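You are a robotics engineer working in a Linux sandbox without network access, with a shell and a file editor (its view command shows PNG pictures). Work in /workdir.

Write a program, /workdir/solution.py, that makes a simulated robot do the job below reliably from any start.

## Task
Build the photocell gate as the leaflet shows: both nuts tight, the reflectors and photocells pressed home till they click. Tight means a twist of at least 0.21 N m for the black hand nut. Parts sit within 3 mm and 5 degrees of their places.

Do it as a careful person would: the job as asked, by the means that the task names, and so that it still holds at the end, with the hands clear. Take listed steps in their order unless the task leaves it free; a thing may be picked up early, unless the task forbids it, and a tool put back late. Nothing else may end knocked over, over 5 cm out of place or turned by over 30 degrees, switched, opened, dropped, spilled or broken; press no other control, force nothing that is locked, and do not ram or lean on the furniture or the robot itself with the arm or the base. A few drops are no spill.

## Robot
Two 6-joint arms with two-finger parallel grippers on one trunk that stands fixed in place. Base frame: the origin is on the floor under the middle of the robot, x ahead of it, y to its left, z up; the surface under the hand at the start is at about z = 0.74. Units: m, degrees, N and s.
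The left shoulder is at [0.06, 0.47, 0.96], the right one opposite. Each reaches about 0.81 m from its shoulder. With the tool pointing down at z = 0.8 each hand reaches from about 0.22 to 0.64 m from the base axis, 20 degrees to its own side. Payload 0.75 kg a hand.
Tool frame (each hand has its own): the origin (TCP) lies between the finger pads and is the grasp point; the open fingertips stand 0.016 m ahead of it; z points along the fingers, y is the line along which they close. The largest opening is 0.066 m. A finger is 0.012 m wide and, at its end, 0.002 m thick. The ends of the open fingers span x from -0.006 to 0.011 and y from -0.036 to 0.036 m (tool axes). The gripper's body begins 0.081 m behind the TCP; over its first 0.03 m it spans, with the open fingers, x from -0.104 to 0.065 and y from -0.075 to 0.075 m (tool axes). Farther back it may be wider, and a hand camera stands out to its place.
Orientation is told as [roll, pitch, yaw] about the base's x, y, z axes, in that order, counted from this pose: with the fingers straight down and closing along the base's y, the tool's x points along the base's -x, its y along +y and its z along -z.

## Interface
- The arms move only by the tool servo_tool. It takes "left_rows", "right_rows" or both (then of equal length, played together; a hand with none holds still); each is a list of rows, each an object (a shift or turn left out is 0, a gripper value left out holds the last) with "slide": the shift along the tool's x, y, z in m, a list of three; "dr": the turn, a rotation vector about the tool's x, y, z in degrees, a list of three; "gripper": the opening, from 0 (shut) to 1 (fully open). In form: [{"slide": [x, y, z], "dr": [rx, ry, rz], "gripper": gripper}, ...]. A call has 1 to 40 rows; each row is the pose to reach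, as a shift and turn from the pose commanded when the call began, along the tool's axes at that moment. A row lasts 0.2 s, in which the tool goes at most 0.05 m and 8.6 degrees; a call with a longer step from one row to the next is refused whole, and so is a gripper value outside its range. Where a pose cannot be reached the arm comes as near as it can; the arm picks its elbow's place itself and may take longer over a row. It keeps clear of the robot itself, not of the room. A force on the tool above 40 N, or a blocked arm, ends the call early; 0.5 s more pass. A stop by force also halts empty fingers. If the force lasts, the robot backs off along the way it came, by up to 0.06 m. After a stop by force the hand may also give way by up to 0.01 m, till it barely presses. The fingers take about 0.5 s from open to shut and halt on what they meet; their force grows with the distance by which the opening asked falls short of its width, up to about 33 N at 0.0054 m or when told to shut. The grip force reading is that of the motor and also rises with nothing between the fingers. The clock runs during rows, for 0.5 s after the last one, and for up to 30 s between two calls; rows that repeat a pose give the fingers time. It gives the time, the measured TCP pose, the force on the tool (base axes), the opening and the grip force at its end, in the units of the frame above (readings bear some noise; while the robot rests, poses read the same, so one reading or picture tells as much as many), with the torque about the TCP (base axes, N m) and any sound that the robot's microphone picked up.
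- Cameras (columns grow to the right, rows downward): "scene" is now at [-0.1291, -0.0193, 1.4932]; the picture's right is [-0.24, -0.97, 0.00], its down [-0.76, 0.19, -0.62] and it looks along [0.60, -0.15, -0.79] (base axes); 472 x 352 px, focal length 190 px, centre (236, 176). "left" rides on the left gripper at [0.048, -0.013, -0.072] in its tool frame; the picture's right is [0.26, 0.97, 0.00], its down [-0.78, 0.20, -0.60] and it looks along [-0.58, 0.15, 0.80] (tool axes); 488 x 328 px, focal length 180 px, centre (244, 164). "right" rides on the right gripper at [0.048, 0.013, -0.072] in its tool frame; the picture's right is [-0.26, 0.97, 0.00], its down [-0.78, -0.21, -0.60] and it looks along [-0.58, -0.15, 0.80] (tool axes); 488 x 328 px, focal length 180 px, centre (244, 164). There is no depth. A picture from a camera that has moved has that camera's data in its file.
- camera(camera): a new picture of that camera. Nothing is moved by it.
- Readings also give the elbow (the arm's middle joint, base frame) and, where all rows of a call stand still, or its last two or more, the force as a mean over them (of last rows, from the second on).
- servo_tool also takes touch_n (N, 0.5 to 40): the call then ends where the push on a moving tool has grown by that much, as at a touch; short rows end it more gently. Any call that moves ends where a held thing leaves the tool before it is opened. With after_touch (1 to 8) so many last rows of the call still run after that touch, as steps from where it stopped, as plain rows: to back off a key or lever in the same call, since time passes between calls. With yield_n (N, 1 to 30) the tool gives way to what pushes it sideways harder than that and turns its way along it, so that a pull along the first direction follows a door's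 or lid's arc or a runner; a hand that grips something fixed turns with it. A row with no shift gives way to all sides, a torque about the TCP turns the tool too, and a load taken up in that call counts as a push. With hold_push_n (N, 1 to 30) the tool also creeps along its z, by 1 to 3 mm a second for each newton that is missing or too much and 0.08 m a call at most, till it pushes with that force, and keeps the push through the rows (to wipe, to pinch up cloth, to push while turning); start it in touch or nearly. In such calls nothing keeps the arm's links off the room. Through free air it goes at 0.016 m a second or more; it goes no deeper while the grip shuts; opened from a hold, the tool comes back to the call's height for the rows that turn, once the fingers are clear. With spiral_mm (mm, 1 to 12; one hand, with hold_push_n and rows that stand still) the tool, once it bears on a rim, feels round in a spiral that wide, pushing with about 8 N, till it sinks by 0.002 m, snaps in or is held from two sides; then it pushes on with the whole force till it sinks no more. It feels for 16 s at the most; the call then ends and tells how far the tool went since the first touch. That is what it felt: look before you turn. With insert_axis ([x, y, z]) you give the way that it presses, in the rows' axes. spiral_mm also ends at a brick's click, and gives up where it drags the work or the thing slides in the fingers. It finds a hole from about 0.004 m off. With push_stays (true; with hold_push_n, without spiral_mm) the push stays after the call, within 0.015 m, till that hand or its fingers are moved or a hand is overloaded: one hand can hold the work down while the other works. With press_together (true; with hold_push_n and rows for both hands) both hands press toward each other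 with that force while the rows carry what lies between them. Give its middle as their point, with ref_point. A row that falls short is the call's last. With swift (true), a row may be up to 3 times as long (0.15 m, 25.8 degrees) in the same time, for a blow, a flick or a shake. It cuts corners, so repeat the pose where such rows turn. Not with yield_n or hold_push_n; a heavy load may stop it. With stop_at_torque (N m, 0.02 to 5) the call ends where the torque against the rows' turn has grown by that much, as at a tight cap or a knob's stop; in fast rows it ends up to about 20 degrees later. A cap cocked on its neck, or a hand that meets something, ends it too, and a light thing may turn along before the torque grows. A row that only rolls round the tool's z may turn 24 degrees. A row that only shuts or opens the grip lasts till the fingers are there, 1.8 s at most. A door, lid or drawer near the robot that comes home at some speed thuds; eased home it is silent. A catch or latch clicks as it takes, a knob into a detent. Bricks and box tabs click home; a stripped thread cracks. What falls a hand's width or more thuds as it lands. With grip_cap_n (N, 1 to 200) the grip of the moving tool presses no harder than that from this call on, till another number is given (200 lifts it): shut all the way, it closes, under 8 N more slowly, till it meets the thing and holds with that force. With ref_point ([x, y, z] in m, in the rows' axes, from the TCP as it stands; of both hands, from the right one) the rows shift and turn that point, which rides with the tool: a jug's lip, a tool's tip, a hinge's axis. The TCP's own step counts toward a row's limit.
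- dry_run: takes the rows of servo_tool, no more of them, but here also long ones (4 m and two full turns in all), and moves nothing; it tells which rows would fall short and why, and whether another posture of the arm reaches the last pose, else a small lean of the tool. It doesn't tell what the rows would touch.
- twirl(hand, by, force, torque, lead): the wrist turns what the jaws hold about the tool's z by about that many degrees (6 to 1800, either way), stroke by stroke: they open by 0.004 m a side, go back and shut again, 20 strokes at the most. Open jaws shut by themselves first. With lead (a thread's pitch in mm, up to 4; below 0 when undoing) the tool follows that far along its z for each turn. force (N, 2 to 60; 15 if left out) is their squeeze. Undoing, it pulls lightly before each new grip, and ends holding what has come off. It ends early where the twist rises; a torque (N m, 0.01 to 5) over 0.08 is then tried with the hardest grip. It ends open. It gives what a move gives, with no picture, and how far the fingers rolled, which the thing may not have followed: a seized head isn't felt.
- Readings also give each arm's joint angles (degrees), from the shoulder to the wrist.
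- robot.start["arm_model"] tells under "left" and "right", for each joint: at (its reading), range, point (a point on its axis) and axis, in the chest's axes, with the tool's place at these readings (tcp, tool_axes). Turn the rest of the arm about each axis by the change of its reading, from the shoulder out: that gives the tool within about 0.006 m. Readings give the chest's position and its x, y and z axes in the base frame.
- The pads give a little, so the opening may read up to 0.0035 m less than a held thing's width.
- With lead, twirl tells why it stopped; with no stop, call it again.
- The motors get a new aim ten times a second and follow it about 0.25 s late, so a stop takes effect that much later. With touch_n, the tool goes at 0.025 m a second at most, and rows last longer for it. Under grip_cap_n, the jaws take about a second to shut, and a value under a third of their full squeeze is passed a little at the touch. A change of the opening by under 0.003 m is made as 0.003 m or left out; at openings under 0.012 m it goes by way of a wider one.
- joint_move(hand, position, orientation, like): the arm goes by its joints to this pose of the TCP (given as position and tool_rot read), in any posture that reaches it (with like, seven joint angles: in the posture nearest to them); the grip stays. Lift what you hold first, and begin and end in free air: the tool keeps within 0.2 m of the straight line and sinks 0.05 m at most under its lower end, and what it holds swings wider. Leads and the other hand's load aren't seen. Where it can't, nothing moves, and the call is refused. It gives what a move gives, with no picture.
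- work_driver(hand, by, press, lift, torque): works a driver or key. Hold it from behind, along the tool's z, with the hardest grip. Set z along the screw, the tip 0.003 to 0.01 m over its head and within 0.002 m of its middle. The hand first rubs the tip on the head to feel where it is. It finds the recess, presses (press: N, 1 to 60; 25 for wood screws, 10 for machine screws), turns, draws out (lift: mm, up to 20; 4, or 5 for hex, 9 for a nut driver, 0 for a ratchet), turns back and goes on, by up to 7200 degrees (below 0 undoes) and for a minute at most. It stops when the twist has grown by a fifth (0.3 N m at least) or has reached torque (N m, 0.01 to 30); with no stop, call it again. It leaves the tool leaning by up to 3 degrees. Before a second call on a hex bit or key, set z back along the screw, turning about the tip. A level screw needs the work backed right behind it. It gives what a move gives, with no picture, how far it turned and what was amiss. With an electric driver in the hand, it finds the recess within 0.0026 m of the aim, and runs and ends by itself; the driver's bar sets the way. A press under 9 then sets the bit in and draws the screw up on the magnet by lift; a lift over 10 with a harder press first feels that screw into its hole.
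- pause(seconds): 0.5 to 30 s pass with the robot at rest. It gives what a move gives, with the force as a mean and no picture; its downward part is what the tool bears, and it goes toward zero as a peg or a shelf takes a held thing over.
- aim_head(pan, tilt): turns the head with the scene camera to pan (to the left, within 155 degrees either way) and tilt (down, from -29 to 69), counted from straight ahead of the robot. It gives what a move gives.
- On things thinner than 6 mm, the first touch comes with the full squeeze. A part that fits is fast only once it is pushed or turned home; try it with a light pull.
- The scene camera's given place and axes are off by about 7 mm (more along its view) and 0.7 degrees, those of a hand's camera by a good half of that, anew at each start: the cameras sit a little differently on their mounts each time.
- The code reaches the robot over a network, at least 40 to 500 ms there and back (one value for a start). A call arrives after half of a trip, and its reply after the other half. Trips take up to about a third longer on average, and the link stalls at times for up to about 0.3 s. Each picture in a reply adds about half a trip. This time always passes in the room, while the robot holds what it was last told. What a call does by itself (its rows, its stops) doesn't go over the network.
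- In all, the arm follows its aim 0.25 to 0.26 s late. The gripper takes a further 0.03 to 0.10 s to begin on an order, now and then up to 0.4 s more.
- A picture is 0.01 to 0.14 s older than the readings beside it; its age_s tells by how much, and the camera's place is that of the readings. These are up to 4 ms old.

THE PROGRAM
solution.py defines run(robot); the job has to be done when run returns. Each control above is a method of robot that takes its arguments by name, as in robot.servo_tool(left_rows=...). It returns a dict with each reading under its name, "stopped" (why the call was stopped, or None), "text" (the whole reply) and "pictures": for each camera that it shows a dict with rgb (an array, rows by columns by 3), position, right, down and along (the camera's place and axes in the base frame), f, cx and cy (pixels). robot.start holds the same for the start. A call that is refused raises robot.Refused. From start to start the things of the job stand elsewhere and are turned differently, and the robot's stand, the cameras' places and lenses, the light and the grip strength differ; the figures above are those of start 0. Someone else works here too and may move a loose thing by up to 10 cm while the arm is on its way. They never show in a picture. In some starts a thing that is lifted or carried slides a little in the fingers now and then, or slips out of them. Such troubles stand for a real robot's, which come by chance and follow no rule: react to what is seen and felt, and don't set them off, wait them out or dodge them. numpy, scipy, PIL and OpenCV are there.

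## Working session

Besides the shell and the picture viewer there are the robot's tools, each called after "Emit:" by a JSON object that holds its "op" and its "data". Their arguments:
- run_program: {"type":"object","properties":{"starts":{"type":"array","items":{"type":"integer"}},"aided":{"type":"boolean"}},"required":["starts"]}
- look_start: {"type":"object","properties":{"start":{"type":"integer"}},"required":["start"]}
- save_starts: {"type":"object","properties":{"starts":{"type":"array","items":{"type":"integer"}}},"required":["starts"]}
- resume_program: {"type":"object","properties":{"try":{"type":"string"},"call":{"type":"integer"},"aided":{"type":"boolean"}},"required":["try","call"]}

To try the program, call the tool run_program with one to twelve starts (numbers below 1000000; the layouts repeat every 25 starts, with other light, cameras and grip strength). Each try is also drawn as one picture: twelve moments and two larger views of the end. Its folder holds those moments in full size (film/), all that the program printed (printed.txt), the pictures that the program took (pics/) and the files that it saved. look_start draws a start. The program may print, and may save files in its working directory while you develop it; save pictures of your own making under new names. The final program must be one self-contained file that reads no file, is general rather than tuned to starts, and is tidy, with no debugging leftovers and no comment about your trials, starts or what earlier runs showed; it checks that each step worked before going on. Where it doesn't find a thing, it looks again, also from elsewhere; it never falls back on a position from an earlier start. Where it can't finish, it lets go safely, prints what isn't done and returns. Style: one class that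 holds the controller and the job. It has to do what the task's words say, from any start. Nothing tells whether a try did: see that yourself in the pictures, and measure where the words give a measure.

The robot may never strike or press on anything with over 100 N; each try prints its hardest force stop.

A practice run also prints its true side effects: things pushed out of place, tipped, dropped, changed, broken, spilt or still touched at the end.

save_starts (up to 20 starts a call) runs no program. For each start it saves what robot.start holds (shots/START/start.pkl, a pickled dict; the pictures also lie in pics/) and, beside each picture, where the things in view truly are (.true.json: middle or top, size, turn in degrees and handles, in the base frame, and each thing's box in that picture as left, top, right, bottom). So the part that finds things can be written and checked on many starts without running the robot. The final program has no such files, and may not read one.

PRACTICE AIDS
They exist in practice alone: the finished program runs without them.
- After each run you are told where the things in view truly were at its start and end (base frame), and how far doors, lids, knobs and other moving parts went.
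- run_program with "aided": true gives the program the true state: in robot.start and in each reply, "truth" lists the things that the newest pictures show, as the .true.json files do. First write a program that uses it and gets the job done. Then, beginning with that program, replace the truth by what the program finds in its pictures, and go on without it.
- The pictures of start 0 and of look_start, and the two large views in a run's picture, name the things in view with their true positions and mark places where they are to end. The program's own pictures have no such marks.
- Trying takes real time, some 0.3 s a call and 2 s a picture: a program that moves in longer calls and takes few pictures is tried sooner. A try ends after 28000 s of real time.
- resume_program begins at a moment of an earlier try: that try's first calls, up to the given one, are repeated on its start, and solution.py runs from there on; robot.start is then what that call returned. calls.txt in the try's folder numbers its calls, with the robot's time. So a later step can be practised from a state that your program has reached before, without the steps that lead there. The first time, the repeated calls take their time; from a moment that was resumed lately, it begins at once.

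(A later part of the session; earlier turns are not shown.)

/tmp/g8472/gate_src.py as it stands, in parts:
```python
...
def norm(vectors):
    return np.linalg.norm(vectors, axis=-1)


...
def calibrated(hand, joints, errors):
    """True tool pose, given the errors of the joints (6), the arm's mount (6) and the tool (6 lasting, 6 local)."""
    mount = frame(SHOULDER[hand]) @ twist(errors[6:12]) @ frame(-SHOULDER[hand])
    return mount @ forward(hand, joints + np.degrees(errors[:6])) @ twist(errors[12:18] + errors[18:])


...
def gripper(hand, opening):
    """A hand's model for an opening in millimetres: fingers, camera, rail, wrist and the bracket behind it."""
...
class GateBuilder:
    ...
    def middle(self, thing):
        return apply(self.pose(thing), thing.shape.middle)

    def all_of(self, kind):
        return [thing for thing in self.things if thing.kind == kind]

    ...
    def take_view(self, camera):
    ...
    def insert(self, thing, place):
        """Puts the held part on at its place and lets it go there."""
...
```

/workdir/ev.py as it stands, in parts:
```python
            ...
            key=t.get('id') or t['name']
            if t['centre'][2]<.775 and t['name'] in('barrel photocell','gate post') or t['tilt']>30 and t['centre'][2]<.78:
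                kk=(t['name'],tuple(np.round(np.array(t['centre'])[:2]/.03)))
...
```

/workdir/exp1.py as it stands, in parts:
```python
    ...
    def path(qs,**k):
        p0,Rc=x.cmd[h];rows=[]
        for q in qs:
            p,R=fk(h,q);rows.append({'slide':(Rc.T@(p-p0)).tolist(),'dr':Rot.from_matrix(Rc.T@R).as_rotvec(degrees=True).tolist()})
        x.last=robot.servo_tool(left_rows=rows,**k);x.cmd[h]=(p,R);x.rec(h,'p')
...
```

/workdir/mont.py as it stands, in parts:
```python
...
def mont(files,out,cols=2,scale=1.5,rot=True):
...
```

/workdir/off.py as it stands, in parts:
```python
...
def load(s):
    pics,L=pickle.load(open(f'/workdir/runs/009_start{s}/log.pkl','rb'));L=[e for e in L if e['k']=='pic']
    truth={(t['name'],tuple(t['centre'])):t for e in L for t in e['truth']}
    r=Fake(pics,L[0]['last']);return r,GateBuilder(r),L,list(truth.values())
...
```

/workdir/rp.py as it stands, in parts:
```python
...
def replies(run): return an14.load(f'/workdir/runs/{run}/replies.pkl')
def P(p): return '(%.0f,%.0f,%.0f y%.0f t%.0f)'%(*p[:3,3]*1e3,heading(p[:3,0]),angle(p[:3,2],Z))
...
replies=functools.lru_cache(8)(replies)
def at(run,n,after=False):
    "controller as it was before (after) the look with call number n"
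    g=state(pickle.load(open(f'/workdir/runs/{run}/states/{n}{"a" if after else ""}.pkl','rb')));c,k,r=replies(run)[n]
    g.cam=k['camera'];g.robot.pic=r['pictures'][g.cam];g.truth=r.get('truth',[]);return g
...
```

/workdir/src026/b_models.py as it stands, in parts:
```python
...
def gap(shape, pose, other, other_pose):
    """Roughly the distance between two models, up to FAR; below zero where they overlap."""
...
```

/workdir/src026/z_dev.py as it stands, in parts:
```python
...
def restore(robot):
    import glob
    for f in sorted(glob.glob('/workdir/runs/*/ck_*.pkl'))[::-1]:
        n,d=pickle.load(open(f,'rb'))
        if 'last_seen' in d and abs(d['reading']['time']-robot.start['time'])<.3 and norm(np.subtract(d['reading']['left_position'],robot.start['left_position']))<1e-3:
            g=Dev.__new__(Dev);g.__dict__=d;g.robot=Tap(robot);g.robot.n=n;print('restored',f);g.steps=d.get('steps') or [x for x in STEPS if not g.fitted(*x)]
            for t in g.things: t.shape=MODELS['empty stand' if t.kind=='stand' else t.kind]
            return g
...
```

```bash
cd /workdir; grep "pick\|put at\|search\|SETB\|DONE\|tow\|stopped\|heard\|SLID" runs/026_start44/log.txt | awk '/DONE post 108/{f=1} f' | head -20 | cut -c1-200; python3 - <<'E'
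from rp import *
R=replies('026_start44')
for n in range(255,345):
    c,k,r=R[n]
    if c=='camera': print(n,k['camera'],[(t['centre'],t['tilt']) for t in r['truth'] if t['name']=='barrel photocell' and t['centre'][0]<.45 and t['centre'][1]>-.06], r.get('left_position'))
E
```

```text
[259 462s] DONE post 108
[260 464s] pick left block (460,502,740 y5 t0) lean 0
[269 481s]   SLID block [-0.7  0.4  1.2 -0.9 -2.3  0.2] 1 0.86 0.97
[283 509s] DONE block -108
[284 510s] pick left block (561,459,740 y178 t0) lean 0
[293 524s]   SLID block [ 0.1  0.4  0.1 -2.6 -0.7 -0.3] 1 0.81 0.97
[312 560s] DONE block 108
[313 562s] tow bar (595,49,740 y73 t0) 13.4 ('right', '(517,127,740 y26 t0)', [])
[335 597s] pick left bar (514,129,740 y25 t0) lean 0
[393 709s] DONE bar 0
[394 711s] pick right nut (467,-235,740 y-2 t0) lean 0
SETBACK the place for the nut is taken
[412 750s]   put at (280,-40,740 y33 t0) now (279,-39,740 y33 t0) 0.84 0.97
[413 752s] pick left nut (279,-39,740 y33 t0) lean 0
[424 776s]   SLID nut [-2.   0.  -0.3  0.1 -0.2  0. ] 1 0.89 0.93
  [485] servo_tool: stopped in row 18 (left hand): the torque grew by the amount asked; the commanded pose is now the measured one
[515 1046s] DONE nut -108
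[516 1048s] pick right nut (410,-330,740 y-1 t0) lean 0
[533 1078s]   put at (300,0,740 y33 t0) now (298,1,740 y32 t0) 0.87 0.97
[533 1078s] pick left nut (298,1,740 y32 t0) lean 0
259 left [([0.412, -0.017, 0.783], 0)] None
262 left [([0.412, -0.017, 0.783], 0)] None
264 left [([0.412, -0.017, 0.783], 0)] None
269 left [([0.412, -0.017, 0.783], 0)] None
271 left [([0.412, -0.017, 0.783], 0)] None
274 left [([0.412, -0.017, 0.783], 0)] None
283 left [([0.412, -0.017, 0.783], 0)] None
286 left [([0.412, -0.017, 0.783], 0)] None
288 left [([0.412, -0.017, 0.783], 0)] None
293 left [([0.412, -0.017, 0.783], 0)] None
295 left [([0.412, -0.017, 0.783], 0)] None
298 left [([0.412, -0.017, 0.783], 0)] None
312 left [([0.412, -0.017, 0.783], 0)] None
316 right [([0.412, -0.017, 0.783], 0)] None
318 right [([0.412, -0.017, 0.783], 0)] None
335 right [([0.36, 0.023, 0.753], 84)] None
338 left [([0.36, 0.023, 0.753], 84)] None
340 left [([0.36, 0.023, 0.753], 84)] None
```

```bash
cd /workdir; cat src/e_plan.py
```

```text
    # ------------------------------------------------------------ planning

    @staticmethod
    def awkward(hand, tool):
        """A cost for a tool pose: leaning, a turned wrist and a stretched arm are worse."""
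        joints = backward(hand, tool)
        return (angle(tool[:3, 2], -Z) / 25 + (joints[5] / 90) ** 2 + (joints[3] / 40) ** 2 + ramp(-joints[2], -55, -30)
                + 1.5 * ramp(joints[1], 64, 70)
                + 2 * (norm(tool[:2, 2]) > 0.1) * max(0, tool[2, 0]))

    def workable(self, hand, kind, tool, obstacles, rise=0.0):
        """The room around a hand that comes down to a tool pose and opens there; below zero if it cannot."""
        shape, above = gripper(hand, HANDLING[kind].opening), lifted(tool, rise + HOVER)
        if over_table(shape, tool) < 1.5 * MM or not (self.reaches(hand, tool) and self.reaches(hand, above, 0.5)):
            return -1
        return min(self.room(shape, pose, obstacles) for pose in [tool] + line(tool, above, 0.03)) - 2.5 * MM

    @staticmethod
    def rise(thing):
        """How far a thing has to be lifted to be free."""
        return 0.03 if thing.parent is None else max(HANDLING[thing.kind].depth * MM + 0.02, 0.03)

    def picks(self, hand, thing, pose, grasps, obstacles, sequel=lambda grasp: 0):
        """The grasps that can be taken on a thing at a pose, the best first. Costs are only worked out as needed."""
        tools = pose @ grasps.poses
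        wrists = tools[:, :3, 3] - tools[:, :3, 2] * WRIST - SHOULDER[hand]
        likely = np.flatnonzero((tools[:, 2, 2] < -0.45) & (np.abs(tools[:, 2, 1]) < 0.3) & (norm(wrists) < 0.61))
        queue = [(grasps.costs[k], 0, k) for k in likely]
        heapify(queue)
        while queue and queue[0][0] < np.inf:
            cost, stage, k = heappop(queue)
            if stage == 0:
                heappush(queue, (cost + self.awkward(hand, tools[k]) + sequel(grasps.poses[k]), 1, k))
            elif stage == 1:
                room = self.workable(hand, thing.kind, tools[k], obstacles, self.rise(thing) - 0.03)
                if room > -4 * MM:
                    heappush(queue, (cost + 3 * ramp(-room, -0.012, 0) - 2 * min(room, 0) / MM, 2, k))
            else:
                yield cost, grasps.poses[k]

    def entries(self, kind, place):
        """The poses, all alike, at which a part begins to go on at its place."""
        base = self.pose(self.base)
        if kind in ("reflector", "post"):
            mouth = apply(base, np.array([place, 0, HANDLING[kind].seat + HANDLING[kind].depth]) * MM)
        elif kind == "photocell":
            mouth = apply(self.pose(self.fitted("bar", 0)), np.array([place, 0, 15]) * MM)
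        elif kind == "bar":
            tips = [apply(self.pose(self.fitted("post", x)), Z * 143 * MM) for x in POST_PLACES]
            mouth, base = np.mean(tips, 0), turn(Z, heading(tips[1] - tips[0]) - heading(base[:3, 0])) @ base
        else:
            mouth = apply(self.pose(self.fitted("post", place)), Z * (113 if kind == "block" else 143) * MM)
        return [frame(mouth, base[:3, :3]) @ turn(Z, spin) for spin in range(90 * (kind == "block"), 360, HANDLING[kind].period)]

    def best_entry(self, kind, place, grasp):
        """The cost and the number of the best of those poses for a grasp, if the hand has room at any."""
        obstacles = self.obstacles(*[self.fitted("post", place)] if kind == "block" else [])
        depth, options = HANDLING[kind].depth * MM, []
        tools = [lifted(entry, -depth) @ grasp for entry in self.entries(kind, place)]
        for cost, k in sorted((self.awkward("left", tool), k) for k, tool in enumerate(tools)):
            if options and cost > min(options)[0]:
                break
            room = self.workable("left", kind, tools[k], obstacles, depth + 0.03 * (kind == "block")) + 2 * MM
            if room > 0:
                options.append((cost + 2 * ramp(-room, -0.008, 0), k))
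        return min(options, default=None)

    def fitting_grasp(self, thing, pose, place):
        """The cost of the best grasp with which the left hand takes a part from a pose to its place, and the grasp."""
        if pose[2, 2] < 0.9 and thing.kind != "post":
            return None
        for cost, grasp in islice(self.picks("left", thing, pose, grasp_set(thing.kind, "fit"), self.obstacles(thing)), 12):
            if place is None or self.best_entry(thing.kind, place, grasp):
                return cost, grasp
        return None

    def free_spots(self, thing, obstacles):
        """Places on the table for a thing with their costs, the best first: roomy, and near the left arm."""
        spots = grid(np.arange(0.2, 0.7, 0.02), np.arange(-0.4, 0.6, 0.02))
        points = np.vstack([apply(pose, shape.probes) for shape, pose, _ in obstacles])
        needs = 0.7 * np.clip(points[:, 2] - TABLE - 0.05, 0, 0.09)
        size = norm(thing.shape.half[:2]) if thing.kind != "bar" else 0.03
        room = np.min([cKDTree(points[needs >= need, :2]).query(spots)[0] - need
                       for need in (0, 0.02, 0.04, 0.06) if np.any(needs >= need)], 0) - size
        reach = norm(spots - SHOULDER["left"][:2])
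        costs = (3 * ramp(-room, -0.05, 0) + 15 * np.maximum(reach - 0.53, 0) + 3 * (reach > 0.56)
                 + 2 * norm(spots - self.middle(thing)[:2]) + 2 * ramp(self.off_table(spots), -0.1, -0.03))
        good = np.flatnonzero((room > 5 * MM) & (self.off_table(spots) < -0.025 - size) & (reach > 0.27))
        return np.c_[costs, spots][good[np.argsort(costs[good])]]

    @staticmethod
    def rests(hand, kind, grasp):
        """Poses on the table that a grasp allows, with costs: the more moves are left to upright, the higher."""
        if kind in ("block", "bar"):
            attitudes = [(0, UPRIGHT), (0, UPSIDE_DOWN)] + [(20, ON_END), (20, inverse(ON_END)), (40, ON_SIDE),
                                                           (40, inverse(ON_SIDE))] * (kind == "block")
        else:
            sideways = turn(unit(grasp[:3, 1] * [1, 1, 0]), 90)
            attitudes = [(0, UPRIGHT), (20, sideways), (20, inverse(sideways)), (40, UPSIDE_DOWN)]
        for cost, rest in attitudes:
            _, roll, pitch = rest[2, :3] @ grasp[:3, :3]
            if abs(roll) < 0.3 and pitch < -0.49:
                rest = on_table(kind, frame(-(rest[:3, :3] @ MODELS[kind].middle)) @ rest)
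                drop = max(1.6 * MM - over_table(gripper(hand, HANDLING[kind].opening), rest @ grasp), 0)
                yield cost + 4 * drop / MM + 8 * (1 + pitch) ** 2, lifted(rest, drop)

    def put_down_pose(self, hand, thing, grasp, spots, obstacles):
        """The cost of the best pose in which a hand can set a thing down with a grasp, and that pose."""
        best = (np.inf, None)
        for rest_cost, rest in self.rests(hand, thing.kind, grasp):
            tool = rest @ grasp
            for cost, *spot in spots[norm(spots[:, 1:] - SHOULDER[hand][:2]) < 0.59 + WRIST * norm(tool[:2, 2])][:40]:
                if rest_cost + cost + angle(tool[:3, 2], -Z) / 25 > best[0]:
                    break
                for swing in (0, 30, -30, 60, -60):
                    yaw = heading(spot - SHOULDER[hand][:2]) + swing - heading(np.cross(tool[:3, 1], Z))
                    pose = frame((*spot, 0)) @ turn(Z, yaw) @ rest
                    total = rest_cost + cost + self.awkward(hand, pose @ grasp)
                    if (total < best[0] and self.workable(hand, thing.kind, pose @ grasp, obstacles) > 4 * MM
                            and self.room(thing.shape, pose, obstacles) > 0.012):
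                        best = (total, pose)
        return best

    def site(self):
        """The room that the finished gate takes up, as a list of obstacles."""
        return [(MODELS["gate"], self.base.local, 0)]

    def plan_move(self, thing, keep_out):
        """The hand, the grasp and the new pose that best bring a thing upright within the left arm's reach."""
        obstacles, best = self.obstacles(thing), (np.inf, None)
        spots = self.free_spots(thing, obstacles + keep_out)
        for hand in HANDS:
            def sequel(grasp):
                return min((cost for cost, _ in self.rests(hand, thing.kind, squared(thing.kind, grasp))), default=np.inf)

            tried, least = [], np.min(spots[norm(spots[:, 1:] - SHOULDER[hand][:2]) < 0.66, 0], initial=50)
            for cost, grasp in self.picks(hand, thing, self.pose(thing), grasp_set(thing.kind, "move"), obstacles, sequel):
                if cost + least > best[0] or len(tried) > 30:
                    break
                held = squared(thing.kind, grasp)
                attitude = np.r_[held[2, :3], held[2, 3] * 20, held[0, :3] * (thing.kind == "block")]
                if not any(norm(attitude - other) < 0.01 for other in tried):
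                    tried.append(attitude)
                    more, pose = self.put_down_pose(hand, thing, held, spots, obstacles)
                    best = min(best, (cost - sequel(grasp) + more, (hand, grasp, pose)), key=lambda option: option[0])
        return best[1]

    def base_trouble(self, pose):
        """How hard it is to build on the base at a pose: out of the left arm's reach, or where its hand needs room."""
        stations = apply(pose, np.array([[x, 0, 0] for x in POST_PLACES + PEG_PLACES]) * MM)[:, :2]
        reach, shoulder = norm(stations - SHOULDER["left"][:2]), SHOULDER["left"][:2]
        needed = [(HANDOVER, 0.17)] + [(self.middle(post)[:2], 0.145) for post in self.all_of("post") if post.seat is None]
        needed += [(shoulder + 0.58 * unit(bar.local[:2, 3] - shoulder), 0.17) for bar in self.all_of("bar")
                   if norm(bar.local[:2, 3] - shoulder) > 0.58]
        return (60 * max(reach.max() - 0.5, 0) + 60 * max(0.26 - reach.min(), 0)
                + 200 * max(stations[:, 1].max() + 0.145 - WALL, 0)
                + sum(80 * max(distance - norm(stations - place).min(), 0) for place, distance in needed))

    @staticmethod
    def bar_trouble(pose):
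        """How far the left hand has to lean to grip the middle of the bar at a pose."""
        leans = np.arange(-60, 61, 5)
        wrists = apply(pose, np.c_[np.sin(leans * DEG), 0 * leans, np.cos(leans * DEG)] * (WRIST + 0.02)) - SHOULDER["left"]
        return np.min(np.abs(leans) / 12 + 150 * np.maximum(norm(wrists) - 0.575, 0))

    def plan_tow(self, thing, trouble):
        """The cheapest straight pull at one end of a long thing: hand, grasp, poses on the way and parts in the way."""
        start, loose = self.pose(thing), [other for other in self.things if other is not thing and self.is_loose(other)]
        fixed, now, options = self.obstacles(thing, *loose), trouble(start), []
        for end in POST_PLACES:
            for pull in grid(np.arange(0.24, 0.6, 0.02), np.arange(-0.1, 0.58, 0.02)) - apply(start, X * end * MM)[:2]:
                if norm(pull) > 0.02 and pull @ start[:2, 0] * np.sign(end) > -0.5 * norm(pull):
                    cost = trouble(towed(start, end * MM, pull, [1])[0])
                    if cost < now - 0.7:
                        options.append((cost + 4 * norm(pull), end, tuple(pull)))
        best = (np.inf, None)
        for cost, end, pull in sorted(options):
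            if cost > best[0]:
                break
            poses = towed(start, end * MM, np.array(pull), np.linspace(0, 1, int(norm(np.array(pull)) / 0.025) + 2))
            least = min(self.room(thing.shape, start, fixed) - 2 * MM, 0.012)
            if (self.off_table(apply(poses[-1], thing.shape.hull)).max() > -0.015
                    or any(self.room(thing.shape, pose, fixed) < least for pose in poses[::-1])):
                continue
            in_way = [other for other in loose if min(gap(thing.shape, pose, other.shape, other.local) for pose in poses)
                      < min(gap(thing.shape, start, other.shape, other.local) - 2 * MM, 0.022)]
            cost += 0.7 * len(in_way)
            obstacles = self.obstacles(thing, *in_way)
            for hand in HANDS if cost < best[0] else ():
                for more, grasp in islice(self.picks(hand, thing, start, grasp_set(thing.kind, end), obstacles), 6):
                    if cost + 0.3 * more < best[0] and all(
                            self.workable(hand, thing.kind, pose @ grasp, obstacles) > 0 for pose in poses[::-2]):
                        best = (cost + 0.3 * more, (hand, grasp, poses, in_way))
        return best[1]

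    @staticmethod
    def is_loose(thing):
        return thing.parent is None and thing.kind not in FIXED + ("base",)
```

```bash
cd /workdir; export OMP_NUM_THREADS=1 OPENBLAS_NUM_THREADS=1; python3 - <<'E'
from rp import *
run='026_start44';R=replies(run);g=at(run,318,True);ph=[t for t in g.all_of('photocell') if norm(g.middle(t)[:2]-[.41,-.02])<.03][0];print(P(ph.local))
f=open(f'runs/{run}/moves.pkl','rb');mv=[]
try:
    while 1: mv.append(pickle.load(f))
except EOFError: pass
for m in mv:
    if 318<m[0]<336 and m[1]=='right':
        rooms=[gap(gripper('right',32),calibrated('right',q,g.errors['right']),ph.shape,ph.local) for q in np.linspace(m[2],m[5],5)]
        print(m[0],P(calibrated('right',m[5],g.errors['right'])),np.array(rooms)*1e3,m[6])
E
sed -n '/^def gap/,/^def over_table/p' src/b_models.py
```

```text
(406,-21,740 y-1 t0)
319 (563,-56,760 y-106 t155) [40. 40. 40. 40. 40.] [-6.9, -4.0, 3.7]
320 (564,-56,760 y-106 t155) [40. 40. 40. 40. 40.] [-17.2, -10.3, 3.9]
321 (552,-47,760 y-113 t155) [40. 40. 40. 40. 40.] [17.0, 9.6, -1.6]
322 (527,-22,760 y-119 t155) [40.   40.   38.31 30.98 21.34] [13.0, 8.5, -0.9]
323 (509,-5,760 y-125 t155) [21.34 14.96  7.98  5.93  7.53] [15.2, 11.7, -2.8]
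324 (492,11,760 y-130 t155) [ 7.53 10.63 12.72 14.25  7.77] [13.2, 12.4, -2.1]
325 (472,29,760 y-137 t155) [  7.77  -1.01  -7.17  -9.99 -10.96] [-10.0, -15.6, 5.5]
326 (455,46,760 y-143 t155) [-10.96  -5.44   1.53   9.69  14.71] [-9.2, -15.4, 3.9]
327 (440,61,760 y-149 t155) [14.71 14.2  12.42 10.21  7.56] [-8.7, -17.5, 6.0]
328 (416,81,761 y-155 t155) [ 7.56  4.3   0.42 -0.72  5.61] [-8.3, -18.5, 4.6]
329 (415,82,760 y-155 t155) [5.61 5.5  5.54 5.75 5.97] [-3.7, -10.4, 3.7]
330 (415,83,760 y-154 t155) [5.97 6.13 6.29 6.44 6.6 ] [7.9, 15.7, 3.3]
331 (415,83,760 y-154 t155) [6.6  6.59 6.57 6.56 6.54] [-10.7, -18.7, 4.6]
332 (414,82,759 y-154 t155) [6.54 6.51 6.48 6.44 6.41] [-7.8, -13.4, 3.9]
333 (412,80,794 y-154 t156) [ 6.41  7.7  13.59 21.54 30.17] [0.2, -0.6, -5.9]
334 (414,82,798 y-154 t156) [30.17 30.82 31.46 32.11 32.75] [5.1, 8.4, -3.7]
def gap(shape, pose, other, other_pose):
    """Roughly the distance between two models, up to FAR; below zero where they overlap."""
    least, between = FAR, inverse(other_pose) @ pose
    if norm(apply(between, shape.middle) - other.middle) < shape.radius + other.radius + FAR:
        for solid, points in ((other, apply(between, shape.probes)), (shape, apply(inverse(between), other.probes))):
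            points = points[np.all(np.abs(points - solid.middle) < solid.half + FAR, 1)]
            if len(points):
                least = min(least, (solid.planes[..., :3] @ points.T + solid.planes[..., 3:]).max(1).min())
    return least


def over_table(shape, pose):
```

```bash
cd /workdir; export OMP_NUM_THREADS=1 OPENBLAS_NUM_THREADS=1; cat > /tmp/c1.py <<'E'
import sys;sys.path.insert(0,'/workdir')
from rp import *
def cls(v):
    cols=np.array([[0,0,255],[0,128,255],[128,128,255],[0,200,0],[255,0,0],[200,200,200],[60,0,60],[0,0,0]])
    w=v.colours.copy();w[2]=0;im=np.einsum('khw,kc->hwc',w,cols)+(1-w.sum(0).clip(0,1))[...,None]*np.array([120,190,220]);return im.clip(0,255).astype(np.uint8)
ims=[]
for s,n in eval(sys.argv[1]):
    g=at(f'026_start{s}',n);v=g.take_view(g.cam);ims+=[g.robot.pic['rgb'][::-1,::-1,::-1].copy(),cls(v)[::-1,::-1].copy()]
mont(ims,'/tmp/m.jpg',4,1)
E
python3 /tmp/c1.py "[(36,138),(42,33),(26,495),(40,244),(44,666),(36,254),(41,208),(44,673)]"
```

```text
(no output)
```

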